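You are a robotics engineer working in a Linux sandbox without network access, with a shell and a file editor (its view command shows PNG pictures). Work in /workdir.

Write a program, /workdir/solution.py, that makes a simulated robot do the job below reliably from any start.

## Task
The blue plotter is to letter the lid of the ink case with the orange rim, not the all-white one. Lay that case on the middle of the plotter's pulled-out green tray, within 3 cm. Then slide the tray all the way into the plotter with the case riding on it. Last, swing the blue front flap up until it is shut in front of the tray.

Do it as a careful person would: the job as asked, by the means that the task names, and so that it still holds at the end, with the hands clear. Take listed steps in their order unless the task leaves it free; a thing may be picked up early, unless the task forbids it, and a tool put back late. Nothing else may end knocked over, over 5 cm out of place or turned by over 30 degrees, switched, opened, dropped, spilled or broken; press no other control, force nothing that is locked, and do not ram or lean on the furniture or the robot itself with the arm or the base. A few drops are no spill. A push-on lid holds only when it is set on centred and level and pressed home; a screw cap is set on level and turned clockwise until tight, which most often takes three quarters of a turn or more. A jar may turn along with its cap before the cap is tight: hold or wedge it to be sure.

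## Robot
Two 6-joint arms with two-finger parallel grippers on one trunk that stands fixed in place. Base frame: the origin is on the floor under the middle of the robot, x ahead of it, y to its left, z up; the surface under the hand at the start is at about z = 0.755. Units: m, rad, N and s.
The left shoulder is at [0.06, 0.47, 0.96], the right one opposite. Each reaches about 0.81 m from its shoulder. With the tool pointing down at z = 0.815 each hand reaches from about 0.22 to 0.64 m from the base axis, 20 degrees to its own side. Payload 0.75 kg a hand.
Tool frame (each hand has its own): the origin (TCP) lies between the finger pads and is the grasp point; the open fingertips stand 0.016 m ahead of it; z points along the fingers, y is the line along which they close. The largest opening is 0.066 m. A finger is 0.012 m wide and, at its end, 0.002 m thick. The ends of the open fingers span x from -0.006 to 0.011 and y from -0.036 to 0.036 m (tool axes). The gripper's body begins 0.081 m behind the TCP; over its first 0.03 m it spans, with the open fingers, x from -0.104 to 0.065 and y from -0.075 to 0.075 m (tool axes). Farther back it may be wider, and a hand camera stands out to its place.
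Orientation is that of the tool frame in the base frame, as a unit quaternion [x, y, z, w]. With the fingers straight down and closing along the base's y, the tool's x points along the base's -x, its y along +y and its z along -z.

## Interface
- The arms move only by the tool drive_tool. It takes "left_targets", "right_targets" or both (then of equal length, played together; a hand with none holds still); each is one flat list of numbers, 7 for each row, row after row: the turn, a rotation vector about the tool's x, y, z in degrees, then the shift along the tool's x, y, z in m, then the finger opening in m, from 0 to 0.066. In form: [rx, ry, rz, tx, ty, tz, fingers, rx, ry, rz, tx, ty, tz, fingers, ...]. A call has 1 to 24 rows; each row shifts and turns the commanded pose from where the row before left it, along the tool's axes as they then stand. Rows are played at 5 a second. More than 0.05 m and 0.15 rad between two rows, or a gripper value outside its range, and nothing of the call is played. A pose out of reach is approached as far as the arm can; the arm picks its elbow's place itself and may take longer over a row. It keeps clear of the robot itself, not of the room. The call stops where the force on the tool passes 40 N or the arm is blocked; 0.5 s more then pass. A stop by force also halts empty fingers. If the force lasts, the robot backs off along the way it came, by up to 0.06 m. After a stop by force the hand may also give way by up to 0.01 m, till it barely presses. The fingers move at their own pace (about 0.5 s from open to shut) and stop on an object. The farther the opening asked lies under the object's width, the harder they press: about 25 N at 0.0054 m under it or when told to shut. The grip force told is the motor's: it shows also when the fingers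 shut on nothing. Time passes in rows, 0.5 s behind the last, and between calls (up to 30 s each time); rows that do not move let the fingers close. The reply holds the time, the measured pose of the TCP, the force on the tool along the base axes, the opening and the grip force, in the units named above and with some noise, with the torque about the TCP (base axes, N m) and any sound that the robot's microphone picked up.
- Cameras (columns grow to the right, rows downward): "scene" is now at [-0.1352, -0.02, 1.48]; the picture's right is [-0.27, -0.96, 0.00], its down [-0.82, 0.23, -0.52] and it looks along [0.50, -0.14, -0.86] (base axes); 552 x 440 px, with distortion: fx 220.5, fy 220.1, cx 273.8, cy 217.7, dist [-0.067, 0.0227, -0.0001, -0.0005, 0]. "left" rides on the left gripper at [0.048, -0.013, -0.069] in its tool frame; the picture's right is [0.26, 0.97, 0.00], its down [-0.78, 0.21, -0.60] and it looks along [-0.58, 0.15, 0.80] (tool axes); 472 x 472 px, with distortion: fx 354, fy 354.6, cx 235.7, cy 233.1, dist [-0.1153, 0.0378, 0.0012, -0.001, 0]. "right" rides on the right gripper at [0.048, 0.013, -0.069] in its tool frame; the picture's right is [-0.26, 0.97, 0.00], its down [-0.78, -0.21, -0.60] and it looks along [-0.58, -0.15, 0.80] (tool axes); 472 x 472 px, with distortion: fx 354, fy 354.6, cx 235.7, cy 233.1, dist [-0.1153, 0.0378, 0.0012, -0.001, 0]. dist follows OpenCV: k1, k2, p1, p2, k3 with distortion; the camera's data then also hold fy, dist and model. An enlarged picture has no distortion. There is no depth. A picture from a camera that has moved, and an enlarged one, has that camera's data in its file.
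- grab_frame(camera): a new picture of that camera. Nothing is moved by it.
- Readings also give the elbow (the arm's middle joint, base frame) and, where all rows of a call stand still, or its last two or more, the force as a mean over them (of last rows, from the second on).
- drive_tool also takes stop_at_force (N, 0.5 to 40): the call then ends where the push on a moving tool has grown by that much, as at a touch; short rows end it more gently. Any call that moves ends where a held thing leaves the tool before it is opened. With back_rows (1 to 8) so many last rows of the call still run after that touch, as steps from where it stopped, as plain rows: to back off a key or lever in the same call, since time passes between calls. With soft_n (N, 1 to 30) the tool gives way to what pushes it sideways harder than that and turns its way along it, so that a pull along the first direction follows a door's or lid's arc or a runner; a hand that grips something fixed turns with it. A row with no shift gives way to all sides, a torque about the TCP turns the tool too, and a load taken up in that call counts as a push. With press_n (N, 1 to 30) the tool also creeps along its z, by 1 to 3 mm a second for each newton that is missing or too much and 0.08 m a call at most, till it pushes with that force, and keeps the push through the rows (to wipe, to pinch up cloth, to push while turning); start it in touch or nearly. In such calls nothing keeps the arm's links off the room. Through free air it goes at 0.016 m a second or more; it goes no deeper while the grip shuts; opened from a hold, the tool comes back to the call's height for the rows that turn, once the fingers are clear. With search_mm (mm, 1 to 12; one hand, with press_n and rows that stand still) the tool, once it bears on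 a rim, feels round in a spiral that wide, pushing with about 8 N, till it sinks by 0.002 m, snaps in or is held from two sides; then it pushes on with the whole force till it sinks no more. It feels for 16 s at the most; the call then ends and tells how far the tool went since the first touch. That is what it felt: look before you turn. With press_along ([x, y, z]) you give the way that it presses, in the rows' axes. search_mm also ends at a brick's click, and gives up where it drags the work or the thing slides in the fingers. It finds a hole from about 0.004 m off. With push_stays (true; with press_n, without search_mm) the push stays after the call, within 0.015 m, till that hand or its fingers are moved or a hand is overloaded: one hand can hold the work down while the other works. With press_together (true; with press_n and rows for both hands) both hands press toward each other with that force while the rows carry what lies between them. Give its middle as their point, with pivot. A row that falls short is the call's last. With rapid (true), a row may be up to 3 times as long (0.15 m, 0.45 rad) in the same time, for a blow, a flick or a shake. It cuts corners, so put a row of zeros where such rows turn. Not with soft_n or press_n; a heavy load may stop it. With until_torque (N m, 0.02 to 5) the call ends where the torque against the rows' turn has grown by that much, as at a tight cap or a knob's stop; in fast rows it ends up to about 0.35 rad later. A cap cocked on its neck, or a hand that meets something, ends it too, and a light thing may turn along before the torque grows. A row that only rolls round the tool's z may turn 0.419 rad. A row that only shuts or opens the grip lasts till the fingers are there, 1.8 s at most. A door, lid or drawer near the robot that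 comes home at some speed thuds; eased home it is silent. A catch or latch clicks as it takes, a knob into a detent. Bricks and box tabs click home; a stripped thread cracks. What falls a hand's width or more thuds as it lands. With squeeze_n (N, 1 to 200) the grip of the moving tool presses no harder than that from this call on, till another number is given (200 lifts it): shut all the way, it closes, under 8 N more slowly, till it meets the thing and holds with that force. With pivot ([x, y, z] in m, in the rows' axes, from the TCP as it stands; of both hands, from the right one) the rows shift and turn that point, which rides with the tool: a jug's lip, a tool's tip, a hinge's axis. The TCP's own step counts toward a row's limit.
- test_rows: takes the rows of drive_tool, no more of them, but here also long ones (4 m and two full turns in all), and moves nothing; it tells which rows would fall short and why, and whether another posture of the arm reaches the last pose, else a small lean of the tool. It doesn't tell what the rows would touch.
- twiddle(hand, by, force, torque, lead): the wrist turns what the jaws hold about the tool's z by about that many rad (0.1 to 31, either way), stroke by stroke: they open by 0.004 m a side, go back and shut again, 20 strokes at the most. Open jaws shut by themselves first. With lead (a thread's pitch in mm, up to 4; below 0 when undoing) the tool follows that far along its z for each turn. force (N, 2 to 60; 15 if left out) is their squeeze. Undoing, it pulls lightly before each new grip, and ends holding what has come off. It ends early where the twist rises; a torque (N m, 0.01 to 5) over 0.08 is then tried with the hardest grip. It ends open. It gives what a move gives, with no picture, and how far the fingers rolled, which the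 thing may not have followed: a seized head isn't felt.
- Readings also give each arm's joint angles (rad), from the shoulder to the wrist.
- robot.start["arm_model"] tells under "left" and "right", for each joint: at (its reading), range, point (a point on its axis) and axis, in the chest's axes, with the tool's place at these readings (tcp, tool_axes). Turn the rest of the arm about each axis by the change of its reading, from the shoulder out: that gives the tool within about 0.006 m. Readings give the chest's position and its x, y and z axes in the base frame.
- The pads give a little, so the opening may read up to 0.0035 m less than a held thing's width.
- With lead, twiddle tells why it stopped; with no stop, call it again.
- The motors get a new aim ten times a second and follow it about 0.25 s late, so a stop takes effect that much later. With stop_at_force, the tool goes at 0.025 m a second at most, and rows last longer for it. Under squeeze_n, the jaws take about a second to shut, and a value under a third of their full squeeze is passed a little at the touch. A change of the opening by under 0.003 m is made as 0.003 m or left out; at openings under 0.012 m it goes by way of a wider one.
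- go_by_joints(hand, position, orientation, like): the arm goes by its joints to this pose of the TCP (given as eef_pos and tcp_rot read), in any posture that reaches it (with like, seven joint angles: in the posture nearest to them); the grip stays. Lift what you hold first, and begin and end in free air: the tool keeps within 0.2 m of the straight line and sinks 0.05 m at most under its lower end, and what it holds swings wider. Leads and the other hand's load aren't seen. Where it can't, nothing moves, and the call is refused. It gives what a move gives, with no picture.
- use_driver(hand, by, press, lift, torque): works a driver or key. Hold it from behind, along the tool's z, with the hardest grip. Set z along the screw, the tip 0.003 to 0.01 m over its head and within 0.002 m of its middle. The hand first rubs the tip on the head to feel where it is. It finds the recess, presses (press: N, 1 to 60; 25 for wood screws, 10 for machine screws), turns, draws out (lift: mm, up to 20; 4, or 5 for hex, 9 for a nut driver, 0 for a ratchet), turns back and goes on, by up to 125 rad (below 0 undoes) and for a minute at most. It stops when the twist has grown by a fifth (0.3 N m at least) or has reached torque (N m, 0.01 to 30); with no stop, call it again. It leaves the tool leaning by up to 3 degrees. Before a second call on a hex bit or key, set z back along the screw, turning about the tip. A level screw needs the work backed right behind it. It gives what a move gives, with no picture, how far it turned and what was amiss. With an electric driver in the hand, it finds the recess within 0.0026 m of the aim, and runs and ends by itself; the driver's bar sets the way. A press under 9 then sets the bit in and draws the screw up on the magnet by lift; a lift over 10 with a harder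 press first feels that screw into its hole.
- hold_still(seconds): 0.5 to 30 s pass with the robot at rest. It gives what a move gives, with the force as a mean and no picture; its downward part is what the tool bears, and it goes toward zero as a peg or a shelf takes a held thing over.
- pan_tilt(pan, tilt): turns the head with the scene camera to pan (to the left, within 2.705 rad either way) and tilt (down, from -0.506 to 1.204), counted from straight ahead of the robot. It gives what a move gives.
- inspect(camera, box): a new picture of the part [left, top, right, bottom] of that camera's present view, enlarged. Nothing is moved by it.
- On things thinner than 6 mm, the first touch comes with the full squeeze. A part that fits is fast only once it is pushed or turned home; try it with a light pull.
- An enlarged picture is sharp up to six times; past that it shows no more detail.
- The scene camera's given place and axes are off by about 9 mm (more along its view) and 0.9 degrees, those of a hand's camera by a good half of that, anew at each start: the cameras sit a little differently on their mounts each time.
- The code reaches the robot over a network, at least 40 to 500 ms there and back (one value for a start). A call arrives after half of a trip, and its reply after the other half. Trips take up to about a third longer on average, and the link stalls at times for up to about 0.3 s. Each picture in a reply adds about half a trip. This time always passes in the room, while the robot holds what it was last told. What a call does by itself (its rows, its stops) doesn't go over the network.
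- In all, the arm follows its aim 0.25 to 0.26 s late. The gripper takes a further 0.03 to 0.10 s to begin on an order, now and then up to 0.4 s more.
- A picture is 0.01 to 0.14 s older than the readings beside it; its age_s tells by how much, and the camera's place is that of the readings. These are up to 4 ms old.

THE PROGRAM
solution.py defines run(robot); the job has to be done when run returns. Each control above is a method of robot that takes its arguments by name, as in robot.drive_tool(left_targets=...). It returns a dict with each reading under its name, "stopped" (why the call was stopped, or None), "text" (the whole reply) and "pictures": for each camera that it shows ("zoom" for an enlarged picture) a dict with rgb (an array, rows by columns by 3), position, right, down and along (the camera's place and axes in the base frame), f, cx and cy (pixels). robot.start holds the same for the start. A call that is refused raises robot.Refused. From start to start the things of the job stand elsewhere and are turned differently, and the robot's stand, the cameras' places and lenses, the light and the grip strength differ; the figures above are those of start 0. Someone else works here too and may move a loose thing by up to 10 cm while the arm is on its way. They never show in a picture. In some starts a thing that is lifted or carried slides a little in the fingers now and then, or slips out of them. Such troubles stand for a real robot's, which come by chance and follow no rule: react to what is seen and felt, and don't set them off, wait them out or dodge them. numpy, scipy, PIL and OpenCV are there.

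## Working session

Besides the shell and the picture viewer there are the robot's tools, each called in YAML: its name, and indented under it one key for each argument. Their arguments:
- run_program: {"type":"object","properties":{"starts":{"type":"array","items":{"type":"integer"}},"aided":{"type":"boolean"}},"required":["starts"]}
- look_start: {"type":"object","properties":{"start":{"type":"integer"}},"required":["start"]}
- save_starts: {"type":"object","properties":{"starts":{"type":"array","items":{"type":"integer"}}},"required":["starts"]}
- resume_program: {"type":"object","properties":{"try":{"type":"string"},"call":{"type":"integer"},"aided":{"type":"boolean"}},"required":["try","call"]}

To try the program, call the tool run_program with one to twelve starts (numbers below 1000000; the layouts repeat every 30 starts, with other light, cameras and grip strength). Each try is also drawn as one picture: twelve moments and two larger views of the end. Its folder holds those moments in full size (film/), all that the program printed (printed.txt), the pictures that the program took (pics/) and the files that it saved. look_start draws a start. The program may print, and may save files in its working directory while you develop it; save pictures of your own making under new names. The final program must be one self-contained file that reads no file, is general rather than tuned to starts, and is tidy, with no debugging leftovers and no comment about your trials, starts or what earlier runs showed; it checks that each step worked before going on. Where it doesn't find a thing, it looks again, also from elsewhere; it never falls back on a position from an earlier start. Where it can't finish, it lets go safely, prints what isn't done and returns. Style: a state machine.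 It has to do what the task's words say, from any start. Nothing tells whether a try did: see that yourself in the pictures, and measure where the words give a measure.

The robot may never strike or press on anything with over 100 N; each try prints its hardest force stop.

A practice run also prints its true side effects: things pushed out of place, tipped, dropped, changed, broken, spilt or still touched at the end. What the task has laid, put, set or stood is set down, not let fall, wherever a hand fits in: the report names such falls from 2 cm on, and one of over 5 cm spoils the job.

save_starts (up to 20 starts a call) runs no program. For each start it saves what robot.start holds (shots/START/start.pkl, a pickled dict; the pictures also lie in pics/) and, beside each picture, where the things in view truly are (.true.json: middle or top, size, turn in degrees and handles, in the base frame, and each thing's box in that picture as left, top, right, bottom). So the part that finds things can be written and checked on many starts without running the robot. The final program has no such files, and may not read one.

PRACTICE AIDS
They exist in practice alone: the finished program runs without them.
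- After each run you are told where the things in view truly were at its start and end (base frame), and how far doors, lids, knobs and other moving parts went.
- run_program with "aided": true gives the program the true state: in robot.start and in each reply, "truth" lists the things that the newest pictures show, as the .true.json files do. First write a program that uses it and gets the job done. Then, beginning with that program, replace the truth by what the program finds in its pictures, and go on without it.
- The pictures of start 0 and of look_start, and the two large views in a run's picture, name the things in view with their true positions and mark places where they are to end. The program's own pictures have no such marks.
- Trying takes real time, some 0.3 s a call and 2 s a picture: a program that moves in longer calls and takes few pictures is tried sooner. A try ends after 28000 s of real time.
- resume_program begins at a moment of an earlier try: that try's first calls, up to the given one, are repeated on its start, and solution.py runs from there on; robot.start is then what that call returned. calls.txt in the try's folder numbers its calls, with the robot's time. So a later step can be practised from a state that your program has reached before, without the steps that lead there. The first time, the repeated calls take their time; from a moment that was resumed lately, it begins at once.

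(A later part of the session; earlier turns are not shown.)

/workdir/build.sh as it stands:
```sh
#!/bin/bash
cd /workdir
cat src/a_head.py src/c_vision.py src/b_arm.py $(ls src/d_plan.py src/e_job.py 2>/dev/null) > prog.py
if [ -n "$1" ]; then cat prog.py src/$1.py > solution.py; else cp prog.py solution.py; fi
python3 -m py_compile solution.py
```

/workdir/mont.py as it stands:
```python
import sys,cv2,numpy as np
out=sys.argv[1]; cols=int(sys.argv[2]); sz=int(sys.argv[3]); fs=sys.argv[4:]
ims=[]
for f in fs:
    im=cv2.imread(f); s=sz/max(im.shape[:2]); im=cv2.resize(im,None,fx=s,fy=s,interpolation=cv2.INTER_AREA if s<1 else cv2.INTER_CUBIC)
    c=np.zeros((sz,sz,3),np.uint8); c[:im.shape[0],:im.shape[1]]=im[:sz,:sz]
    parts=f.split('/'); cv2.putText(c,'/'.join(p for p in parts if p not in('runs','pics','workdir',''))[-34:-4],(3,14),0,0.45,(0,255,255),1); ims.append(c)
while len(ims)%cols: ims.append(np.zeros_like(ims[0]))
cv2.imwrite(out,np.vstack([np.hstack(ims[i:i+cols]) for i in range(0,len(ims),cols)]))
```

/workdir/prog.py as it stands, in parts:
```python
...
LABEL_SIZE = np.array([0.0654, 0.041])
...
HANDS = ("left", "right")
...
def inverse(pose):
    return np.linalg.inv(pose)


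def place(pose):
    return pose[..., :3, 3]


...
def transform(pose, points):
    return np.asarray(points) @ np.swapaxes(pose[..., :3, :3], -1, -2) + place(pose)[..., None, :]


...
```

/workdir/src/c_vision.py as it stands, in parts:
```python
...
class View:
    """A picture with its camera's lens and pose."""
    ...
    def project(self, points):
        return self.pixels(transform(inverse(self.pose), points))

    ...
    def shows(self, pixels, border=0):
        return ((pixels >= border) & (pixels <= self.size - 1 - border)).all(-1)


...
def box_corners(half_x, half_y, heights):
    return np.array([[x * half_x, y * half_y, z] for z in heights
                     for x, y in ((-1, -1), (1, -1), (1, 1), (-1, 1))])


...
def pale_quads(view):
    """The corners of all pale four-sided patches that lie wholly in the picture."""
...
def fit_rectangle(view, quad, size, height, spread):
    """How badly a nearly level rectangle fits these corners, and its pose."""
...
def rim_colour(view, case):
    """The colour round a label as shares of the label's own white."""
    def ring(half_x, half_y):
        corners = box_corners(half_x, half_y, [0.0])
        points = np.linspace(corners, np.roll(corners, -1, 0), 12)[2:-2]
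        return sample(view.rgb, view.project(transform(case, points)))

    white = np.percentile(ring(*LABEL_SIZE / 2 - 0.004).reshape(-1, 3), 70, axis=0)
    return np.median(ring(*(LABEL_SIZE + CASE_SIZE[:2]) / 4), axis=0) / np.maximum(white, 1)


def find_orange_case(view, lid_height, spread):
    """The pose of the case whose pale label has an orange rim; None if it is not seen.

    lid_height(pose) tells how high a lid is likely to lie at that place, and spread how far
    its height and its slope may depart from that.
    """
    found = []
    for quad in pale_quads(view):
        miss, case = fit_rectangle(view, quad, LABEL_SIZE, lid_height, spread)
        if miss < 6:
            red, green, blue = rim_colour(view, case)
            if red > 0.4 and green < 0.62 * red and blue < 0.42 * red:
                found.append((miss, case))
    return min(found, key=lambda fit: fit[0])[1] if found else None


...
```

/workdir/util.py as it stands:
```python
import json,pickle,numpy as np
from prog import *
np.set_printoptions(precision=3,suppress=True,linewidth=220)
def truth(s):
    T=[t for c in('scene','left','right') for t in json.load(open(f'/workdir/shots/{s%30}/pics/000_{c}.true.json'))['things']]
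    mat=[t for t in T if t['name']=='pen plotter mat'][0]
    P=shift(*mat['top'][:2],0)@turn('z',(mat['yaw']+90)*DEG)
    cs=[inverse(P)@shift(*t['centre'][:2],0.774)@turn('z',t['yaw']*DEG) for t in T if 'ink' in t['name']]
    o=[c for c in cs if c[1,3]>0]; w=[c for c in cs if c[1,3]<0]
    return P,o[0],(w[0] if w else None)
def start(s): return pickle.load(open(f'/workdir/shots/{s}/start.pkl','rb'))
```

run_program:
  starts: [0]
  aided: true

```text
start 0: the program crashed; ended at 8 s after 6 calls; force stops 0; side effects: none; picture: runs/007_start0/film.png
truly, at the start (base frame, m): shut ink case middle [0.339, 0.067, 0.764], turned 90.0 degrees; pen plotter mat top [0.48, -0.085, 0.787], turned -90.0 degrees; pen plotter bed middle [0.477, -0.085, 0.784], slid to 0.135 (shut 0.0, open 0.135); pen plotter flap middle [0.483, -0.085, 0.774], turned to 90.0 degrees (shut 0.0, open 90.0); pen plotter start button middle [0.557, -0.257, 0.895], slid to -0.0 (shut 0.0, open 0.003); pen plotter power button middle [0.557, -0.307, 0.895], slid to -0.0 (shut 0.0, open 0.003); shut ink case middle [0.29, -0.27, 0.764], turned 180.0 degrees; pen plotter middle [0.615, -0.085, 0.839], turned -90.0 degrees; credenza top right drawer middle [0.453, -0.084, 0.621], slid to 0.0 (shut 0.0, open 0.315); jar lid middle [0.705, 0.255, 0.934], turned 180.0 degrees; wired paper posy middle [0.705, 0.255, 0.874], turned -60.0 degrees; jar lid middle [0.635, 0.36, 0.919], turned 180.0 degrees; wired paper posy middle [0.705, 0.255, 0.841], turned -100.0 degrees; wired paper posy middle [0.635, 0.36, 0.861], turned -60.0 degrees; flower jar middle [0.705, 0.255, 0.837], turned 180.0 degrees; wired paper posy middle [0.705, 0.255, 0.808], turned -140.0 degrees
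truly, at the end (base frame, m): shut ink case middle [0.339, 0.067, 0.764], turned 90.0 degrees; pen plotter mat top [0.48, -0.085, 0.787], turned -90.0 degrees; pen plotter bed middle [0.477, -0.085, 0.784], slid to 0.135 (shut 0.0, open 0.135); pen plotter flap middle [0.483, -0.085, 0.774], turned to 90.0 degrees (shut 0.0, open 90.0); shut ink case middle [0.29, -0.27, 0.764], turned 180.0 degrees; pen plotter power button middle [0.557, -0.307, 0.895], slid to -0.0 (shut 0.0, open 0.003); pen plotter start button middle [0.557, -0.257, 0.895], slid to -0.0 (shut 0.0, open 0.003)
truly, parts that move: pen plotter bed slides from 0 (shut) to 135 (open) mm: 135 at the start, 135 to 135 on the way, 135 at the end; pen plotter flap turns from 0 (shut) to 90 (open) degrees: 90 at the start, 90 to 90 on the way, 90 at the end; pen plotter start button slides from 0 (shut) to 3 (open) mm: -0 at the start, -0 to -0 on the way, -0 at the end; pen plotter power button slides from 0 (shut) to 3 (open) mm: -0 at the start, -0 to -0 on the way, -0 at the end; credenza top right drawer slides from 0 (shut) to 315 (open) mm: 0 at the start, 0 to 0 on the way, 0 at the end
== find_plotter  (call 0, t 0.0)
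  spot_plotter -> (0.4722 -0.0772 0.0000) h-2.0 s0.0 [0.2s]
  #2 t4.0 r follow n10 free tool (-0.2482 -0.3142 1.1044) err [-2.6 -2.6  4.4] F [7.2 5.7 6.2] open 0.0659 q [ 0.52 -0.6   1.96  0.    1.76 -0.  ]
  #3 t7.6 l follow n15 free tool (-0.2752 0.4508 1.1026) err [-3.1  2.8  2.6] F [ 7.2 -5.8  6.4] open 0.0659 q [ 0.51 -0.61  1.97  0.01  1.75 -0.01]
   truth [('ink case', [0.339, 0.067, 0.764], 90.0, 0), ('tter bed', 0.135, None, None), ('ter flap', 90.0, None, None), ('ink case', [0.29, -0.27, 0.764], 180.0, 0)]
  spot_plotter -> (0.4703 -0.0755 0.0000) h-2.0 s0.0 [0.2s]
   truth [('ink case', [0.339, 0.067, 0.764], 90.0, 0), ('tter bed', 0.135, None, None), ('ter flap', 90.0, None, None), ('ink case', [0.29, -0.27, 0.764], 180.0, 0)]
  fit_tray -> ok [0.1s]
  plotter (0.4682 -0.0786 0.0000) h-0.2 s0.0
== find_case  (call 5, t 7.6)
   truth [('ink case', [0.339, 0.067, 0.764], 90.0, 0), ('tter bed', 0.135, None, None), ('ter flap', 90.0, None, None), ('ink case', [0.29, -0.27, 0.764], 180.0, 0)]
Traceback (most recent call last):
  File "solution.py", line 1500, in run
    Job(_Spy(robot)).run()
    ~~~~~~~~~~~~~~~~~~~~^^
  File "solution.py", line 1088, in run
    state = method()
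  File "solution.py", line 1492, in g
    print("== %s  (call %d, t %.1f)" % (name, self.robot.n, self.robot.clock)); r = f(self, *a)
                                                                                    ~^^^^^^^^^^
  File "solution.py", line 1276, in find_case
    found = find_orange_case(view, self.lid_height, (0.004, 0.05)) if found is None else found
            ~~~~~~~~~~~~~~~~^^^^^^^^^^^^^^^^^^^^^^^^^^^^^^^^^^^^^^
  File "solution.py", line 1484, in g
    t = _time.process_time(); r = f(*a, **k); print("  %s -> %s [%.1fs]" % (name, show(r), _time.process_time() - t)); return r
                                  ~^^^^^^^^^
  File "solution.py", line 575, in find_orange_case
    red, green, blue = rim_colour(view, case)
    ^^^^^^^^^^^^^^^^
ValueError: too many values to unpack (expected 3)
```

```bash
cd /workdir && python3 - <<'EOF'
p='src/c_vision.py'; s=open(p).read()
s=s.replace("np.roll(corners, -1, 0), 12)[2:-2]\n","np.roll(corners, -1, 0), 12)[2:-2].reshape(-1, 3)\n").replace("LABEL_SIZE / 2 - 0.004).reshape(-1, 3), 70","LABEL_SIZE / 2 - 0.004), 70")
open(p,'w').write(s)
EOF
./build.sh dev; cat >> util.py <<'EOF'
def loadpic(f):
    d=json.load(open(f[:-4]+'.json')); d['rgb']=cv2.imread(f)[:,:,::-1]; return d
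EOF
ls runs/007_start0/pics; cat runs/007_start0/pics/006*.json; cat > t6.py <<'EOF'
from util import *
import glob
# hand pictures of all starts
for s in range(30):
    P,o,w=truth(s); st=start(s)
    for h in HANDS:
        v=View(st['pictures'][h],inverse(P))
        out=[]
        for q in pale_quads(v):
            m,c=fit_rectangle(v,q,LABEL_SIZE,lambda p:0.774,(0.012,0.12))
            if m<12: out.append((round(m,1),np.round(place(c-o)*1000).tolist(),np.round(rim_colour(v,c),2).tolist()))
        px=v.project(transform(o,box_corners(*LABEL_SIZE/2,[0])))
        if out or v.shows(px).all(): print(s,h,'vis',v.shows(px).all(),len(out),sorted(out)[:1],sorted(out)[-1:])
EOF
python3 t6.py
```

```text
000_left.json
000_left.png
000_right.json
000_right.png
000_scene.json
000_scene.png
005_scene.json
005_scene.png
006_zoom.json
006_zoom.png
007_zoom.json
007_zoom.png
{"position": [-0.1263, -0.0009, 1.4866], "right": [-0.0113, -0.9999, 0.0], "down": [-0.8084, 0.0091, -0.5886], "along": [0.5885, -0.0066, -0.8085], "f": 1097.7, "cx": 194.1, "cy": 300.5, "age_s": 0.031}0 left vis True 3 [(np.float64(5.8), [560.0, 444.0, -47.0], [0.8199999928474426, 0.75, 0.75])] [(np.float64(10.9), [54.0, -11.0, 85.0], [0.5, 0.6299999952316284, 0.6000000238418579])]
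0 right vis False 1 [(np.float64(10.0), [97.0, -310.0, 103.0], [1.4299999475479126, 0.800000011920929, 0.6800000071525574])] [(np.float64(10.0), [97.0, -310.0, 103.0], [1.4299999475479126, 0.800000011920929, 0.6800000071525574])]
1 left vis True 6 [(np.float64(0.3), [-1.0, 8.0, 2.0], [0.8799999952316284, 0.4300000071525574, 0.14000000059604645])] [(np.float64(11.2), [112.0, -131.0, 129.0], [0.949999988079071, 0.5799999833106995, 0.28999999165534973])]
1 right vis False 9 [(np.float64(4.2), [47.0, -425.0, 48.0], [0.3700000047683716, 0.27000001072883606, 0.1599999964237213])] [(np.float64(10.6), [118.0, -425.0, 93.0], [0.8500000238418579, 0.5199999809265137, 0.5099999904632568])]
2 right vis False 1 [(np.float64(5.2), [-139.0, -1270.0, 8.0], [0.75, 0.7400000095367432, 0.7300000190734863])] [(np.float64(5.2), [-139.0, -1270.0, 8.0], [0.75, 0.7400000095367432, 0.7300000190734863])]
3 right vis True 8 [(np.float64(0.7), [-6.0, -24.0, -6.0], [0.8899999856948853, 0.4300000071525574, 0.12999999523162842])] [(np.float64(11.9), [407.0, -60.0, 130.0], [0.5299999713897705, 0.5400000214576721, 0.5600000023841858])]
4 left vis False 1 [(np.float64(9.9), [139.0, -19.0, 92.0], [1.190000057220459, 0.7200000286102295, 0.4300000071525574])] [(np.float64(9.9), [139.0, -19.0, 92.0], [1.190000057220459, 0.7200000286102295, 0.4300000071525574])]
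4 right vis False 13 [(np.float64(2.9), [570.0, -558.0, 6.0], [0.8700000047683716, 0.8899999856948853, 0.9200000166893005])] [(np.float64(12.0), [107.0, -386.0, 90.0], [1.0800000429153442, 0.7900000214576721, 0.7900000214576721])]
5 right vis False 1 [(np.float64(10.7), [175.0, -399.0, 102.0], [0.8999999761581421, 0.8299999833106995, 0.5])] [(np.float64(10.7), [175.0, -399.0, 102.0], [0.8999999761581421, 0.8299999833106995, 0.5])]
6 right vis False 1 [(np.float64(9.4), [365.0, -444.0, -27.0], [0.6299999952316284, 0.6700000166893005, 0.7599999904632568])] [(np.float64(9.4), [365.0, -444.0, -27.0], [0.6299999952316284, 0.6700000166893005, 0.7599999904632568])]
7 left vis True 8 [(np.float64(0.6), [3.0, -3.0, -6.0], [0.8899999856948853, 0.4399999976158142, 0.14000000059604645])] [(np.float64(9.3), [61.0, -47.0, 106.0], [1.3200000524520874, 0.6899999976158142, 0.5])]
7 right vis False 8 [(np.float64(5.9), [-104.0, -386.0, 65.0], [0.36000001430511475, 0.23999999463558197, 0.15000000596046448])] [(np.float64(10.7), [-70.0, -526.0, 58.0], [0.28999999165534973, 0.2800000011920929, 0.28999999165534973])]
8 left vis True 10 [(np.float64(0.4), [12.0, -7.0, -2.0], [0.9100000262260437, 0.5400000214576721, 0.20999999344348907])] [(np.float64(11.6), [46.0, -15.0, 125.0], [1.3200000524520874, 0.9100000262260437, 0.800000011920929])]
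8 right vis False 13 [(np.float64(4.9), [-7.0, -404.0, 48.0], [0.44999998807907104, 0.28999999165534973, 0.14000000059604645])] [(np.float64(10.6), [64.0, -337.0, 120.0], [1.190000057220459, 0.6299999952316284, 0.27000001072883606])]
9 left vis True 7 [(np.float64(0.6), [19.0, -13.0, -3.0], [0.8199999928474426, 0.46000000834465027, 0.17000000178813934])] [(np.float64(0.9), [19.0, -13.0, -3.0], [0.8199999928474426, 0.46000000834465027, 0.18000000715255737])]
9 right vis False 11 [(np.float64(5.5), [-13.0, -427.0, 62.0], [0.3100000023841858, 0.20000000298023224, 0.10000000149011612])] [(np.float64(11.2), [104.0, -418.0, 127.0], [1.2799999713897705, 0.6800000071525574, 0.25])]
10 right vis True 8 [(np.float64(0.6), [-5.0, 6.0, 4.0], [0.8399999737739563, 0.5, 0.25])] [(np.float64(4.8), [148.0, -156.0, -16.0], [0.5600000023841858, 0.6800000071525574, 0.6000000238418579])]
11 left vis True 8 [(np.float64(0.9), [34.0, 15.0, 6.0], [0.8199999928474426, 0.47999998927116394, 0.2199999988079071])] [(np.float64(5.4), [561.0, 131.0, -22.0], [0.27000001072883606, 0.3400000035762787, 0.5600000023841858])]
11 right vis False 9 [(np.float64(4.4), [35.0, -373.0, 49.0], [0.41999998688697815, 0.25999999046325684, 0.10999999940395355])] [(np.float64(9.2), [113.0, -327.0, 96.0], [1.1299999952316284, 0.5600000023841858, 0.6399999856948853])]
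12 left vis True 8 [(np.float64(0.2), [-3.0, -3.0, -1.0], [0.8700000047683716, 0.4300000071525574, 0.1599999964237213])] [(np.float64(11.5), [16.0, -55.0, 115.0], [0.5400000214576721, 0.5299999713897705, 0.6399999856948853])]
12 right vis False 6 [(np.float64(4.2), [16.0, -374.0, 45.0], [0.36000001430511475, 0.25999999046325684, 0.25999999046325684])] [(np.float64(5.3), [7.0, -372.0, 59.0], [0.36000001430511475, 0.25, 0.15000000596046448])]
14 right vis False 7 [(np.float64(4.1), [-13.0, -388.0, 44.0], [0.4300000071525574, 0.33000001311302185, 0.23000000417232513])] [(np.float64(9.4), [-10.0, -392.0, 31.0], [0.6700000166893005, 0.5199999809265137, 0.3799999952316284])]
15 left vis False 7 [(np.float64(0.3), [4.0, 13.0, 3.0], [0.8899999856948853, 0.4399999976158142, 0.15000000596046448])] [(np.float64(8.9), [98.0, -60.0, 46.0], [0.9399999976158142, 0.800000011920929, 0.8100000023841858])]
16 left vis False 1 [(np.float64(8.5), [-1512.0, 613.0, -28.0], [0.75, 0.7599999904632568, 0.7400000095367432])] [(np.float64(8.5), [-1512.0, 613.0, -28.0], [0.75, 0.7599999904632568, 0.7400000095367432])]
16 right vis True 10 [(np.float64(0.8), [-7.0, 2.0, -6.0], [0.8299999833106995, 0.5400000214576721, 0.28999999165534973])] [(np.float64(10.3), [163.0, 203.0, -59.0], [0.949999988079071, 0.8899999856948853, 0.8399999737739563])]
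17 left vis True 8 [(np.float64(0.6), [34.0, -6.0, 2.0], [0.8999999761581421, 0.46000000834465027, 0.18000000715255737])] [(np.float64(7.4), [104.0, -378.0, 44.0], [1.0299999713897705, 0.8799999952316284, 0.8799999952316284])]
17 right vis False 1 [(np.float64(5.9), [-162.0, -575.0, -35.0], [0.18000000715255737, 0.1599999964237213, 0.10999999940395355])] [(np.float64(5.9), [-162.0, -575.0, -35.0], [0.18000000715255737, 0.1599999964237213, 0.10999999940395355])]
18 left vis False 3 [(np.float64(6.1), [387.0, -81.0, 44.0], [0.30000001192092896, 0.38999998569488525, 0.5699999928474426])] [(np.float64(10.1), [138.0, -12.0, 114.0], [1.0700000524520874, 0.6499999761581421, 0.30000001192092896])]
18 right vis False 11 [(np.float64(4.8), [38.0, -375.0, 55.0], [0.550000011920929, 0.3700000047683716, 0.23999999463558197])] [(np.float64(11.9), [134.0, -114.0, 32.0], [0.6399999856948853, 0.3700000047683716, 0.3100000023841858])]
19 right vis True 7 [(np.float64(0.3), [22.0, 6.0, 0.0], [0.800000011920929, 0.49000000953674316, 0.28999999165534973])] [(np.float64(8.6), [431.0, 346.0, -27.0], [0.7400000095367432, 0.5799999833106995, 0.3199999928474426])]
20 right vis False 1 [(np.float64(9.2), [144.0, -424.0, -26.0], [0.9100000262260437, 0.8899999856948853, 0.8700000047683716])] [(np.float64(9.2), [144.0, -424.0, -26.0], [0.9100000262260437, 0.8899999856948853, 0.8700000047683716])]
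21 left vis True 7 [(np.float64(0.8), [-2.0, 14.0, -8.0], [0.8700000047683716, 0.4399999976158142, 0.17000000178813934])] [(np.float64(11.7), [205.0, 32.0, 45.0], [0.6299999952316284, 0.7099999785423279, 0.8500000238418579])]
21 right vis False 10 [(np.float64(6.0), [-43.0, -355.0, 67.0], [0.4000000059604645, 0.27000001072883606, 0.12999999523162842])] [(np.float64(12.0), [4.0, -336.0, 129.0], [0.8100000023841858, 0.5299999713897705, 0.5400000214576721])]
22 left vis True 5 [(np.float64(0.2), [-9.0, 7.0, 2.0], [0.8500000238418579, 0.4099999964237213, 0.12999999523162842])] [(np.float64(0.6), [-9.0, 7.0, -1.0], [0.8500000238418579, 0.4099999964237213, 0.12999999523162842])]
22 right vis False 10 [(np.float64(4.7), [59.0, -367.0, 53.0], [0.5, 0.3700000047683716, 0.23000000417232513])] [(np.float64(10.8), [108.0, -343.0, 121.0], [0.9900000095367432, 0.7099999785423279, 0.6800000071525574])]
23 right vis True 8 [(np.float64(1.4), [4.0, -18.0, -13.0], [0.8100000023841858, 0.5, 0.23000000417232513])] [(np.float64(11.2), [98.0, -363.0, 116.0], [1.8899999856948853, 0.7599999904632568, 0.3400000035762787])]
24 left vis False 2 [(np.float64(6.9), [-228.0, 501.0, 68.0], [0.6700000166893005, 0.6200000047683716, 0.6299999952316284])] [(np.float64(9.8), [-319.0, 461.0, 108.0], [0.4399999976158142, 0.4099999964237213, 0.4099999964237213])]
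24 right vis False 10 [(np.float64(6.2), [-5.0, -420.0, 66.0], [0.41999998688697815, 0.23999999463558197, 0.10000000149011612])] [(np.float64(11.6), [67.0, -405.0, 134.0], [0.8700000047683716, 0.5, 0.18000000715255737])]
25 right vis True 18 [(np.float64(1.7), [36.0, -36.0, -15.0], [0.800000011920929, 0.5400000214576721, 0.28999999165534973])] [(np.float64(11.3), [82.0, -447.0, 125.0], [1.0099999904632568, 0.6600000262260437, 0.4300000071525574])]
26 right vis False 3 [(np.float64(9.0), [137.0, -389.0, 93.0], [1.149999976158142, 0.7300000190734863, 0.3799999952316284])] [(np.float64(11.0), [180.0, -457.0, -69.0], [0.9300000071525574, 0.8999999761581421, 0.8600000143051147])]
27 right vis False 8 [(np.float64(4.5), [-7.0, -412.0, 52.0], [0.6499999761581421, 0.46000000834465027, 0.3100000023841858])] [(np.float64(8.6), [391.0, -530.0, 23.0], [0.6600000262260437, 0.6399999856948853, 0.6899999976158142])]
28 right vis True 10 [(np.float64(0.4), [-19.0, 24.0, 0.0], [0.8100000023841858, 0.49000000953674316, 0.23000000417232513])] [(np.float64(11.7), [378.0, 495.0, -68.0], [0.8999999761581421, 0.8700000047683716, 0.6700000166893005])]
29 right vis True 8 [(np.float64(0.2), [11.0, 0.0, 1.0], [0.8600000143051147, 0.5199999809265137, 0.25999999046325684])] [(np.float64(10.3), [111.0, -149.0, -26.0], [0.6200000047683716, 0.7599999904632568, 0.6899999976158142])]
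```

```bash
cd /workdir && python3 - <<'EOF'
p='src/c_vision.py'; s=open(p).read()
s=s.replace('''        if miss < 6:
            red, green, blue = rim_colour(view, case)
            if red > 0.4 and green < 0.62 * red and blue < 0.42 * red:''','''        if miss < 5:
            red, green, blue = rim_colour(view, case)
            if red > 0.68 and red - green > 0.2 and red - blue > 0.4:''')
open(p,'w').write(s)
EOF
./build.sh dev
```

```text
(no output)
```

run_program:
  starts: [0]
  aided: true

```text
start 0: the program ran to its end; ended at 138 s after 99 calls; force stops 2, the hardest at 40 N; side effects: none; picture: runs/008_start0/film.png
truly, at the start (base frame, m): shut ink case middle [0.339, 0.067, 0.764], turned 90.0 degrees; pen plotter mat top [0.48, -0.085, 0.787], turned -90.0 degrees; pen plotter bed middle [0.477, -0.085, 0.784], slid to 0.135 (shut 0.0, open 0.135); pen plotter flap middle [0.483, -0.085, 0.774], turned to 90.0 degrees (shut 0.0, open 90.0); pen plotter start button middle [0.557, -0.257, 0.895], slid to -0.0 (shut 0.0, open 0.003); pen plotter power button middle [0.557, -0.307, 0.895], slid to -0.0 (shut 0.0, open 0.003); shut ink case middle [0.29, -0.27, 0.764], turned 180.0 degrees; pen plotter middle [0.615, -0.085, 0.839], turned -90.0 degrees; credenza top right drawer middle [0.453, -0.084, 0.621], slid to 0.0 (shut 0.0, open 0.315); jar lid middle [0.705, 0.255, 0.934], turned 180.0 degrees; wired paper posy middle [0.705, 0.255, 0.874], turned -60.0 degrees; jar lid middle [0.635, 0.36, 0.919], turned 180.0 degrees; wired paper posy middle [0.705, 0.255, 0.841], turned -100.0 degrees; wired paper posy middle [0.635, 0.36, 0.861], turned -60.0 degrees; flower jar middle [0.705, 0.255, 0.837], turned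 180.0 degrees; wired paper posy middle [0.705, 0.255, 0.808], turned -140.0 degrees
truly, at the end (base frame, m): shut ink case middle [0.612, -0.077, 0.796], turned 29.0 degrees; pen plotter bed middle [0.612, -0.085, 0.784], slid to 0.0 (shut 0.0, open 0.135); pen plotter flap middle [0.531, -0.085, 0.816], turned to -0.0 degrees (shut 0.0, open 90.0); shut ink case middle [0.29, -0.27, 0.764], turned 180.0 degrees
truly, parts that move: pen plotter bed slides from 0 (shut) to 135 (open) mm: 135 at the start, -0 to 135 on the way, 0 at the end; pen plotter flap turns from 0 (shut) to 90 (open) degrees: 90 at the start, -0 to 90 on the way, -0 at the end; pen plotter start button slides from 0 (shut) to 3 (open) mm: -0 at the start, -0 to -0 on the way, -0 at the end; pen plotter power button slides from 0 (shut) to 3 (open) mm: -0 at the start, -0 to -0 on the way, -0 at the end; credenza top right drawer slides from 0 (shut) to 315 (open) mm: 0 at the start, 0 to 0 on the way, 0 at the end; credenza top left drawer slides from 0 (shut) to 315 (open) mm: 0 at the start, 0 to 0 on the way, 0 at the end; pen plotter carriage slides from -170 (shut) to 170 (open) mm: 150 at the start, 150 to 150 on the way, 150 at the end; pen plotter pen holder slides from -40 (shut) to 40 (open) mm: 0 at the start, 0 to 0 on the way, -0 at the end
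flap stopped short
== back_off  (call 85, t 113.8)
  #86 t115.3 r follow n5 cont tool (-0.1295 -0.0791 0.9091) err [-2.1 -0.3  3.7] F [ 6.6 11.8 -8. ] open 0.0000 q [ 1.13  0.22  2.11 -1.24  0.87  2.05]
== shut_flap  (call 86, t 115.3)
  #87 t116.7 r follow n4 free tool (-0.0927 -0.0810 0.8147) err [-0.4 -1.   1. ] F [-6.8 -8.9  6.4] open 0.0000 q [ 1.03  0.5   2.08 -1.54  0.74  2.37]
  #88 t117.8 r follow n3 free tool (-0.0786 -0.0801 0.7853) err [-1.3 -0.1 -1.4] F [-6.8 -8.2  6.8] open 0.0000 q [ 1.    0.6   2.04 -1.63  0.72  2.46]
  #89 t119.2 r follow n4 cont tool (-0.0735 -0.0764 0.7762) err [-1.2  3.6  7.5] F [-17.6 -14.7  22.6] open 0.0015 q [ 0.99  0.64  2.02 -1.67  0.72  2.5 ]
   STOP stopped in row 6 (right hand): the force on the tool passed its limit at 40 N (the readings are from after the stop); the commanded pose is now the measured one
  #90 t120.9 r follow n7 cont tool (-0.0627 -0.0698 0.7763) err [-20.3  10.2   5.6] F [ 2.9  3.4 -1. ] open 0.0000 q [ 0.97  0.65  1.98 -1.69  0.7   2.47]
  #91 t124.3 r follow n14 cont tool (-0.0107 -0.0811 0.8427) err [-1.7 -1.1 -0.9] F [-1.1  0.4 -8.9] open 0.0000 q [ 0.85  0.52  1.88 -1.44  0.64  2.08]
  #92 t125.4 r follow n3 cont tool (-0.0256 -0.0820 0.8280) err [-1.6 -2.  -1.9] F [2.8 1.  4.8] open 0.0000 q [ 0.88  0.54  1.92 -1.5   0.66  2.18]
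  #93 t126.2 r follow n1 free tool (-0.0174 -0.0830 0.8207) err [-1.  -3.  -2.7] F [-8.6 -8.4  6. ] open 0.0000 q [ 0.86  0.57  1.91 -1.53  0.64  2.19]
  #94 t127.0 r follow n1 free tool (-0.0178 -0.0804 0.8221) err [-1.4 -0.4 -1.3] F [ -6.7 -10.    3.8] open 0.0000 q [ 0.87  0.57  1.9  -1.51  0.65  2.18]
  #95 t129.9 r follow n12 cont tool (0.0269 -0.0767 0.8426) err [-6.5  3.3 -5.1] F [-19.1 -10.5   5.5] open 0.0000 q [ 0.79  0.59  1.75 -1.37  0.6   1.93]
== press_home  (call 95, t 129.9)
   SOUND heard: click
  #96 t130.7 r follow n1 cont tool (0.0295 -0.0737 0.8401) err [-10.2   6.3  -7.6] F [-25.4 -11.6   4.5] open 0.0000 q [ 0.79  0.6   1.73 -1.36  0.6   1.9 ]
  #97 t131.5 r follow n1 cont tool (0.0297 -0.0703 0.8410) err [-13.9   9.7  -6.7] F [-31.5 -13.    5.1] open 0.0000 q [ 0.79  0.6   1.72 -1.34  0.6   1.9 ]
  reached [ 0.0419 -0.0701  0.832 ]
  #98 t133.7 r follow n7 cont tool (-0.0737 -0.0826 0.8615) err [-1.4 -2.6  2.8] F [ 8.7 10.5 -8.6] open 0.0000 q [ 0.98  0.39  2.04 -1.41  0.73  2.16]
  #99 t138.2 r follow n20 free tool (-0.2739 -0.2938 1.1092) err [-1.8 -3.2  5.8] F [ 0.6  1.8 -8. ] open 0.0000 q [ 0.52 -0.6   1.95 -0.    1.77  0.  ]
Done.
```

```bash
cd /workdir && grep -v "^   truth" runs/008_start0/printed.txt | sed 's/ q \[.*//' | cut -c1-190 | head -125
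```

```text
== find_plotter  (call 0, t 0.0)
  spot_plotter -> (0.4722 -0.0772 0.0000) h-2.0 s0.0 [0.2s]
  #2 t4.0 r follow n10 free tool (-0.2482 -0.3142 1.1044) err [-2.6 -2.6  4.4] F [7.2 5.7 6.2] open 0.0659
  #3 t7.6 l follow n15 free tool (-0.2752 0.4508 1.1026) err [-3.1  2.8  2.6] F [ 7.2 -5.8  6.4] open 0.0659
  spot_plotter -> (0.4703 -0.0755 0.0000) h-2.0 s0.0 [0.2s]
  fit_tray -> ok [0.1s]
  plotter (0.4681 -0.0786 0.0000) h-0.2 s0.0
== find_case  (call 5, t 7.6)
  find_orange_case -> (-0.1385 0.1525 0.7704) h90.2 s1.1 [0.2s]
  find_white_case -> None [0.1s]
  find_white_case -> (-0.1876 -0.1879 0.7680) h-179.7 s0.3 [0.3s]
== approach  (call 7, t 7.6)
  plan_next_move -> Transfer right cost 0.17 tilt 25 roll 0 goal (0.0000 0.0000 0.8060) h30.0 s0.0 [0.1s]
== survey  (call 7, t 7.6)
  #8 t12.6 r follow n15 free tool (-0.0979 0.0273 0.9771) err [ 0.2  0.1 -1.5] F [-13.4 -19.5  -5.2] open 0.0659
  fit_tray -> ok [0.1s]
  #9 correct by [-10.5   9.2   4.1] mm [-0.8  0.7 -1. ] deg -> place_err [-10.5   9.2   4.1] turn_err [-0.8  0.7 -1. ] mount [4.7 6.2 3.2] q0.43
  #10 t16.8 r follow n17 free tool (-0.1378 0.0925 0.8378) err [ 0.5 -1.2 -4.1] F [10.  13.1 -3.8] open 0.0659
  find_orange_case -> (-0.1398 0.1512 0.7732) h90.6 s1.8 [0.1s]
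  #11 correct by [-1.5 -1.3 -0.4] mm [ 1.2 -1.2 -0.6] deg -> place_err [-12.    7.9   3.6] turn_err [ 0.4 -0.5 -1.6] mount [4.7 6.1 3. ] q0.61
== grasp  (call 11, t 16.8)
  #12 t18.4 r follow n4 free tool (-0.1397 0.1339 0.8014) err [-0.  -4.4 -1.1] F [-10.1 -16.4   2.6] open 0.0659
  #13 t19.2 r follow n1 free tool (-0.1412 0.1379 0.8028) err [-1.5 -0.4  0.3] F [-11.2 -16.8   4.2] open 0.0659
  find_orange_case -> (-0.1386 0.1498 0.7743) h90.7 s0.2 [0.1s]
  #14 correct by [-0.1 -0.  -0.3] mm [ 0.1 -0.1 -0.1] deg -> place_err [-12.1   7.9   3.3] turn_err [ 0.5 -0.6 -1.7] mount [4.8 6.1 2.9] q0.72
  #15 t20.2 r follow n1 free tool (-0.1397 0.1374 0.8015) err [-1.2  0.5 -1. ] F [ 9.1 13.5 -2.2] open 0.0659
  find_orange_case -> (-0.1387 0.1498 0.7739) h90.7 s0.0 [0.1s]
  #16 correct by [-0.  -0.   0.1] mm [ 0. -0. -0.] deg -> place_err [-12.1   7.9   3.4] turn_err [ 0.5 -0.6 -1.7] mount [4.8 6.1 2.9] q0.72
  #17 t21.9 r follow n4 cont tool (-0.1361 0.1482 0.7751) err [ 2.6 -1.3 -0.3] F [-11.  -16.8   4.1] open 0.0659
  find_orange_case -> (-0.1386 0.1497 0.7749) h-89.4 s0.2 [0.1s]
  #18 correct by [ 0.   0.  -0.9] mm [-0.2  0.   0.1] deg -> place_err [-12.1   7.9   2.5] turn_err [ 0.3 -0.6 -1.6] mount [4.8 6.1 2.9] q0.72
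== carry  (call 19, t 23.5)
  #20 t24.7 r follow n3 free tool (-0.1402 0.1464 0.7797) err [ -4.1  -2.4 -12.5] F [10.9 16.4 -8.8] open 0.0510
== check_hold  (call 20, t 24.7)
  find_orange_case -> (-0.1403 0.1470 0.7795) h-89.4 s1.5 [0.1s]
  in hand vs plan [ 0.6395 -0.5818  1.3725  0.2389 -0.2428 -0.2178]
  #22 t25.8 r follow n2 free tool (-0.1387 0.1449 0.7963) err [-2.1 -3.2 -6.1] F [ 6.5  9.4 -9.1] open 0.0521
   STOP stopped in row 1 (right hand): the held thing left the tool; the commanded pose is now the measured one
  #23 t26.9 r follow n17 free tool (-0.1373 0.1455 0.8003) err [-136.2  145.5  -19.7] F [ 2.8  4.5 -0.3] open 0.0000
CARRY: the right arm was stopped: stopped in row 1 (right hand): the held thing left the tool; the commanded pose is now the measured one
== back_off  (call 23, t 26.9)
  #25 t30.4 r follow n5 cont tool (-0.1361 0.1198 0.8704) err [0.7 2.9 6.4] F [11.  16.1 -5.2] open 0.0659
== find_case  (call 25, t 30.4)
  #26 t34.4 r follow n17 free tool (-0.2647 0.1358 0.9852) err [-1.2  1.5  9.6] F [-0.2 -2.  -7.2] open 0.0659
  find_orange_case -> (-0.1348 0.1407 0.7716) h-88.6 s1.3 [0.1s]
  #27 correct by [ 1.6 -4.4  3.2] mm [-1.2  0.1  0.2] deg -> place_err [-10.5   3.5   5.7] turn_err [-0.9 -0.5 -1.4] mount [4.8 6.1 2.9] q0.72
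== approach  (call 27, t 34.4)
  plan_next_move -> Transfer right cost 0.31 tilt 18 roll 0 goal (0.0000 0.0000 0.8060) h15.0 s0.0 [0.1s]
  #28 t38.8 r follow n17 free tool (-0.1355 0.0939 0.8534) err [-1.9  1.9  4.8] F [1.2 2.8 6.4] open 0.0659
  find_orange_case -> (-0.1409 0.1417 0.7757) h91.6 s1.4 [0.1s]
  #29 correct by [-1.8 -0.1 -1.6] mm [ 1.3 -0.  -0.4] deg -> place_err [-12.4   3.4   4. ] turn_err [ 0.4 -0.6 -1.8] mount [4.8 6.1 2.9] q0.72
== grasp  (call 29, t 38.8)
  #30 t40.6 r follow n5 free tool (-0.1406 0.1332 0.8041) err [ 0.1 -0.2  0.5] F [-11.9 -19.4   2.7] open 0.0659
  find_orange_case -> (-0.1397 0.1409 0.7747) h91.6 s0.1 [0.1s]
  #31 correct by [ 0.  -0.1 -0.7] mm [-0.  -0.1  0. ] deg -> place_err [-12.3   3.3   3.3] turn_err [ 0.4 -0.7 -1.8] mount [4.8 6.1 2.9] q0.72
  #32 t42.3 r follow n4 cont tool (-0.1395 0.1418 0.7768) err [0.3 0.2 1.8] F [-10.2 -18.5   4.9] open 0.0659
  find_orange_case -> (-0.1397 0.1406 0.7741) h-88.4 s0.0 [0.1s]
  #33 correct by [-0.   0.  -0.1] mm [ 0.  0. -0.] deg -> place_err [-12.3   3.3   3.2] turn_err [ 0.4 -0.7 -1.8] mount [4.8 6.1 2.9] q0.72
== carry  (call 34, t 43.9)
  #35 t45.1 r follow n3 free tool (-0.1414 0.1411 0.7911) err [-1.9 -0.8 -3. ] F [ 0.6 -0.3 -9. ] open 0.0510
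== check_hold  (call 35, t 45.1)
  find_orange_case -> (-0.1416 0.1393 0.7896) h-88.5 s0.8 [0.1s]
  in hand vs plan [-0.839  -0.5146 -0.3193 -0.1416  0.3296 -0.1391]
  #37 t46.3 r follow n2 free tool (-0.1402 0.1447 0.8128) err [-0.2  2.   5.3] F [ 6.2 11.1 -7.9] open 0.0510
   STOP stopped in row 18 (right hand): the held thing left the tool; the commanded pose is now the measured one
  #38 t50.8 r follow n21 free tool (-0.0280 0.0272 0.8383) err [-29.4  26.2  13.8] F [-6.5 -7.8 -1.8] open 0.0000
CARRY: the right arm was stopped: stopped in row 18 (right hand): the held thing left the tool; the commanded pose is now the measured one
== back_off  (call 38, t 50.8)
  #40 t54.4 r follow n5 cont tool (-0.0476 0.0149 0.9056) err [-1.1 -1.1  0.5] F [13.7 14.8 -2.4] open 0.0659
== find_case  (call 40, t 54.4)
  #41 t56.3 r follow n7 free tool (-0.1262 0.0231 1.0287) err [-1.5  0.9 -2.8] F [-11.4 -15.7  -9.3] open 0.0659
  find_orange_case -> (-0.0272 0.0351 0.8044) h40.2 s15.4 [0.2s]
== approach  (call 42, t 56.3)
  plan_next_move -> Transfer right cost 0.11 tilt 25 roll 0 goal (0.0000 0.0000 0.8060) h30.0 s0.0 [0.1s]
  #43 t58.5 r follow n6 free tool (-0.0571 0.0120 0.8868) err [0.2 1.1 1.3] F [1.3 2.3 5.7] open 0.0659
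  find_orange_case -> (-0.0339 0.0370 0.8160) h39.2 s16.5 [0.1s]
== grasp  (call 44, t 58.5)
  #45 t60.2 r follow n4 free tool (-0.0347 0.0335 0.8518) err [ 2.7 -1.   4.7] F [-14.9 -18.   -0.5] open 0.0659
  #46 t60.9 r follow n1 free tool (-0.0358 0.0339 0.8497) err [ 1.6 -0.6  2.6] F [-14.4 -17.7   0.2] open 0.0659
  #47 t61.7 r follow n1 free tool (-0.0379 0.0346 0.8453) err [-0.5  0.1 -1.8] F [18.8 19.9 -3.4] open 0.0659
  find_orange_case -> (-0.0342 0.0367 0.8172) h39.2 s16.5 [0.1s]
  #49 t63.3 r follow n4 cont tool (-0.0323 0.0389 0.8226) err [1.8 2.1 4. ] F [-14.1 -16.4   1.2] open 0.0659
  find_orange_case -> (-0.0343 0.0368 0.8176) h-140.8 s16.5 [0.1s]
== carry  (call 51, t 65.0)
  #52 t66.3 r follow n4 free tool (-0.0347 0.0347 0.8386) err [-0.3 -1.9  1.6] F [14.5 15.8 -5.1] open 0.0510
== check_hold  (call 52, t 66.3)
  find_orange_case -> (-0.0362 0.0329 0.8333) h-141.3 s0.9 [0.1s]
  in hand vs plan [-2.0359 -0.4822 -3.5163 -0.0781  0.8015 -0.343 ]
  #54 t67.4 r follow n1 free tool (-0.0358 0.0371 0.8409) err [-2.6 -1.1 -1. ] F [ 6.6  6.5 -7.2] open 0.0510
  #55 t69.0 r follow n5 free tool (-0.0010 0.0008 0.8241) err [-2.3 -0.4 -0.8] F [-2.3 -1.3  5.5] open 0.0510
== check_hold  (call 55, t 69.0)
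  find_orange_case -> (-0.0027 -0.0002 0.8164) h-150.0 s2.6 [0.1s]
  in hand vs plan [-2.3719 -0.5056 -6.1709  0.0862 -1.9451 -0.242 ]
== set_down  (call 56, t 69.0)
  #57 t69.9 r follow n1 free tool (0.0011 0.0027 0.8300) err [-0.7  1.1  2.5] F [-13.1 -12.8   2.2] open 0.0510
  #58 t71.7 r follow n5 cont tool (0.0037 0.0028 0.8158) err [1.9 1.1 7.3] F [1.5 1.6 9.1] open 0.0510
  #60 t75.5 r follow n7 cont tool (-0.0453 -0.0270 0.8852) err [ 0.1 -0.9  1.6] F [12.7 10.7 -5.1] open 0.0659
== check_case  (call 60, t 75.5)
== survey  (call 60, t 75.5)
  #61 t77.8 r follow n9 free tool (-0.0945 0.0223 0.9845) err [-1.2  1.2  3. ] F [-15.1 -19.5  -6. ] open 0.0659
  fit_tray -> ok [0.1s]
  #62 correct by [0.2 5.1 0.4] mm [-1.4  1.3  0.6] deg -> place_err [-12.1   8.4   3.6] turn_err [-1.   0.6 -1.1] mount [4.8 6.1 2.9] q0.72
  find_orange_case -> (-0.0015 0.0080 0.8045) h28.9 s1.2 [0.2s]
== push_tray  (call 62, t 77.8)
  #63 t81.1 r follow n11 free tool (-0.1705 0.0006 0.8847) err [2.  0.6 6.2] F [ 4.  14.9 -5.4] open 0.0659
  fit_tray -> ok [0.1s]
  #64 correct by [-8.8  3.2 -0.2] mm [-0.4  0.6  0.3] deg -> place_err [-20.9  11.6   3.4] turn_err [-1.4  1.2 -0.8] mount [4.8 6.1 2.9] q0.72
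  #65 t83.3 r follow n7 free tool (-0.1324 -0.0000 0.8069) err [ 1.1 -0.   3.4] F [ -5.2 -10.8   5.8] open 0.0000
  #66 t84.4 r follow n2 free tool (-0.1063 0.0006 0.8069) err [2.2 0.6 3.4] F [ -6.8 -10.8   6.7] open 0.0000
  #67 t85.1 r follow n1 free tool (-0.1075 -0.0009 0.8042) err [ 1.  -0.9  0.7] F [2.6 1.3 5. ] open 0.0000
  #68 t90.3 r follow n22 cont tool (0.0395 0.0024 0.8003) err [-3.   2.4 -3.2] F [-14.9 -13.3   7.2] open 0.0000
== press_home  (call 68, t 90.3)
  #69 t91.1 r follow n1 cont tool (0.0395 0.0068 0.7962) err [-11.1   6.8  -7.3] F [-22.1 -15.2   6.5] open 0.0000
  #70 t91.8 r follow n1 cont tool (0.0394 0.0111 0.7975) err [-15.2  11.1  -6. ] F [-28.  -16.6   6.6] open 0.0000
  reached [0.0516 0.0113 0.7887]
  #71 t94.4 r follow n10 cont tool (-0.0919 -0.0001 0.8304) err [ 0.6 -0.1  1.9] F [ 7.5 12.6 -9.6] open 0.0000
== shut_flap  (call 71, t 94.4)
  #72 t95.8 r follow n3 free tool (-0.0931 -0.0781 0.8189) err [-0.8  1.9  5.2] F [ 5.4 10.6 -9.6] open 0.0000
  #73 t96.9 r follow n3 free tool (-0.0766 -0.0774 0.7906) err [0.7 2.6 3.9] F [-7.3 -8.9  6. ] open 0.0000
  #74 t97.7 r follow n1 free tool (-0.0793 -0.0826 0.7852) err [-2.  -2.6 -1.5] F [0.7 2.3 4.5] open 0.0000
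  #75 t98.4 r follow n1 free tool (-0.0767 -0.0793 0.7862) err [ 0.6  0.7 -0.5] F [-6.1 -8.3  7. ] open 0.0000
  #76 t99.8 r follow n4 cont tool (-0.0714 -0.0765 0.7763) err [0.9 3.5 7.6] F [-15.9 -11.5  21.1] open 0.0000
   STOP stopped in row 5 (right hand): the force on the tool passed its limit at 40 N (the readings are from after the stop); the commanded pose is now the measured one
  #77 t101.2 r follow n6 cont tool (-0.0616 -0.0712 0.7765) err [-19.3   8.8   5.8] F [ 4.4  4.9 -0.9] open 0.0000
  #78 t104.6 r follow n14 cont tool (-0.0134 -0.0756 0.8469) err [-4.4  4.4  3.3] F [-8.7 -2.4 -1.3] open 0.0000
```

View /workdir/runs/008_start0/film.png

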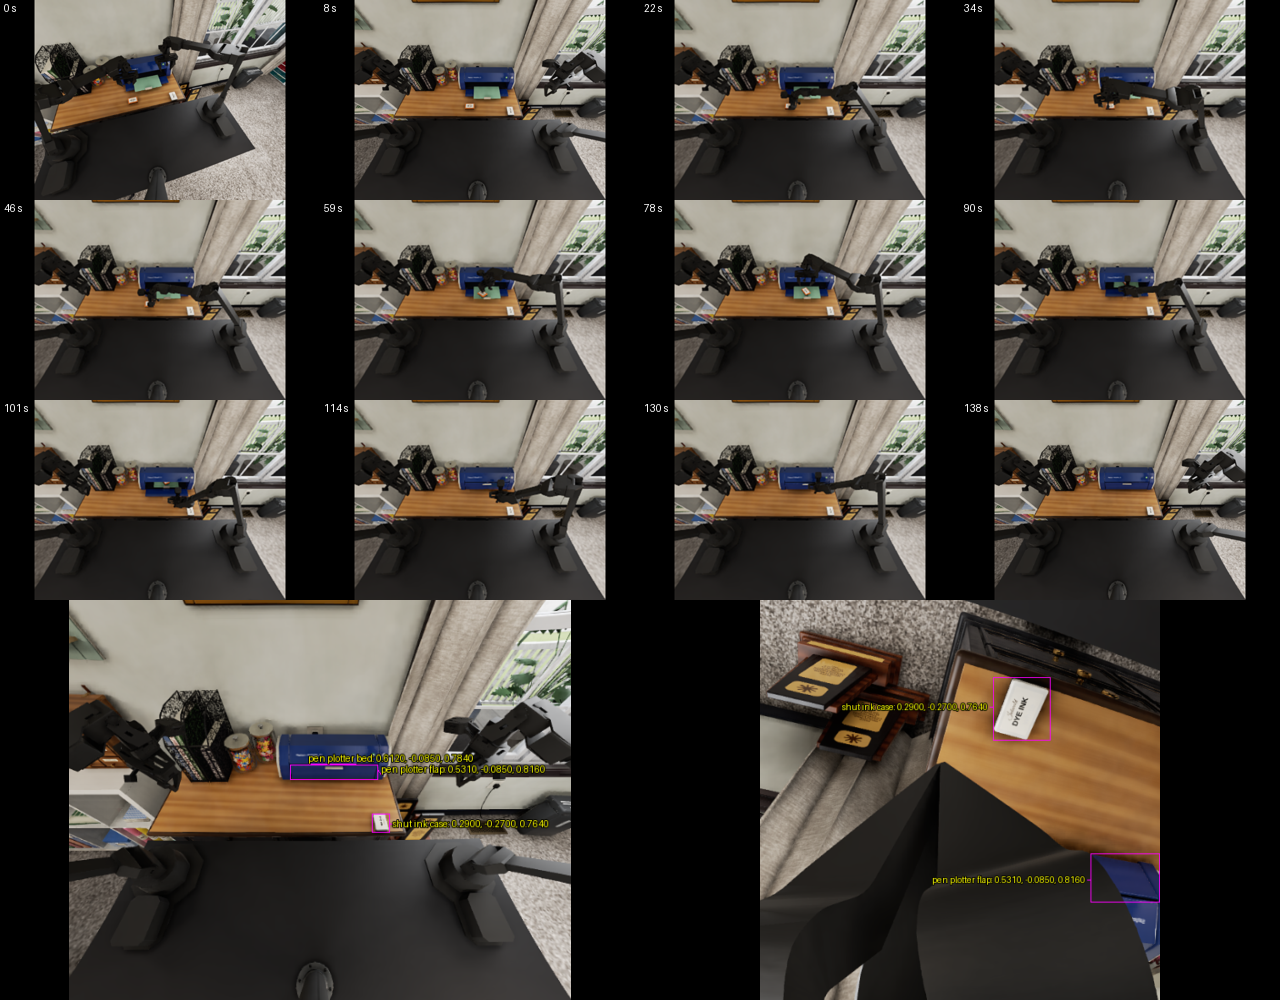

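```bash
cd /workdir && grep -v "^   truth" runs/008_start0/printed.txt | sed 's/ q \[.*//' | cut -c1-170 | sed -n 126,140p; ls runs/008_start0/pics/*right.png | tr '\n' ' '; python3 mont.py v/m.png 5 330 $(ls runs/008_start0/pics/*right.png | tail -n +2 | head -20)
```

```text
  #79 t105.8 r follow n3 cont tool (-0.0270 -0.0809 0.8243) err [-3.  -0.9 -5.6] F [2.4 1.9 5.9] open 0.0000
  #80 t106.5 r follow n1 free tool (-0.0197 -0.0815 0.8177) err [-3.3 -1.5 -5.7] F [-8.9 -8.7  7.2] open 0.0000
  #81 t107.3 r follow n1 free tool (-0.0177 -0.0805 0.8187) err [-1.3 -0.5 -4.7] F [ 0.6  1.2 -9.5] open 0.0000
  #82 t108.1 r follow n1 free tool (-0.0172 -0.0801 0.8215) err [-0.8 -0.1 -1.9] F [-1.4 -1.4 -9.4] open 0.0000
  #83 t111.0 r follow n12 cont tool (0.0269 -0.0795 0.8405) err [-6.4  0.5 -7.2] F [-16.9 -10.5   4.2] open 0.0000
== press_home  (call 83, t 111.0)
  #84 t111.8 r follow n1 cont tool (0.0277 -0.0766 0.8369) err [-12.    3.4 -10.8] F [-24.8 -11.7   4.3] open 0.0000
  reached [ 0.0398 -0.0766  0.8279]
  #85 t113.8 r follow n7 cont tool (-0.0743 -0.0795 0.8598) err [-2.   0.5  1.1] F [ 8.  10.4 -8.4] open 0.0000
SHUT_FLAP: the flap stopped short
== back_off  (call 85, t 113.8)
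  #86 t115.3 r follow n5 cont tool (-0.1295 -0.0791 0.9091) err [-2.1 -0.3  3.7] F [ 6.6 11.8 -8. ] open 0.0000
== shut_flap  (call 86, t 115.3)
  #87 t116.7 r follow n4 free tool (-0.0927 -0.0810 0.8147) err [-0.4 -1.   1. ] F [-6.8 -8.9  6.4] open 0.0000
  #88 t117.8 r follow n3 free tool (-0.0786 -0.0801 0.7853) err [-1.3 -0.1 -1.4] F [-6.8 -8.2  6.8] open 0.0000
runs/008_start0/pics/000_right.png runs/008_start0/pics/010_right.png runs/008_start0/pics/013_right.png runs/008_start0/pics/016_right.png runs/008_start0/pics/018_right.png runs/008_start0/pics/021_right.png runs/008_start0/pics/024_right.png runs/008_start0/pics/032_right.png runs/008_start0/pics/034_right.png runs/008_start0/pics/037_right.png runs/008_start0/pics/039_right.png runs/008_start0/pics/042_right.png runs/008_start0/pics/050_right.png runs/008_start0/pics/053_right.png runs/008_start0/pics/057_right.png runs/008_start0/pics/059_right.png runs/008_start0/pics/063_right.png runs/008_start0/pics/066_right.png runs/008_start0/pics/074_right.png runs/008_start0/pics/076_right.png 
```

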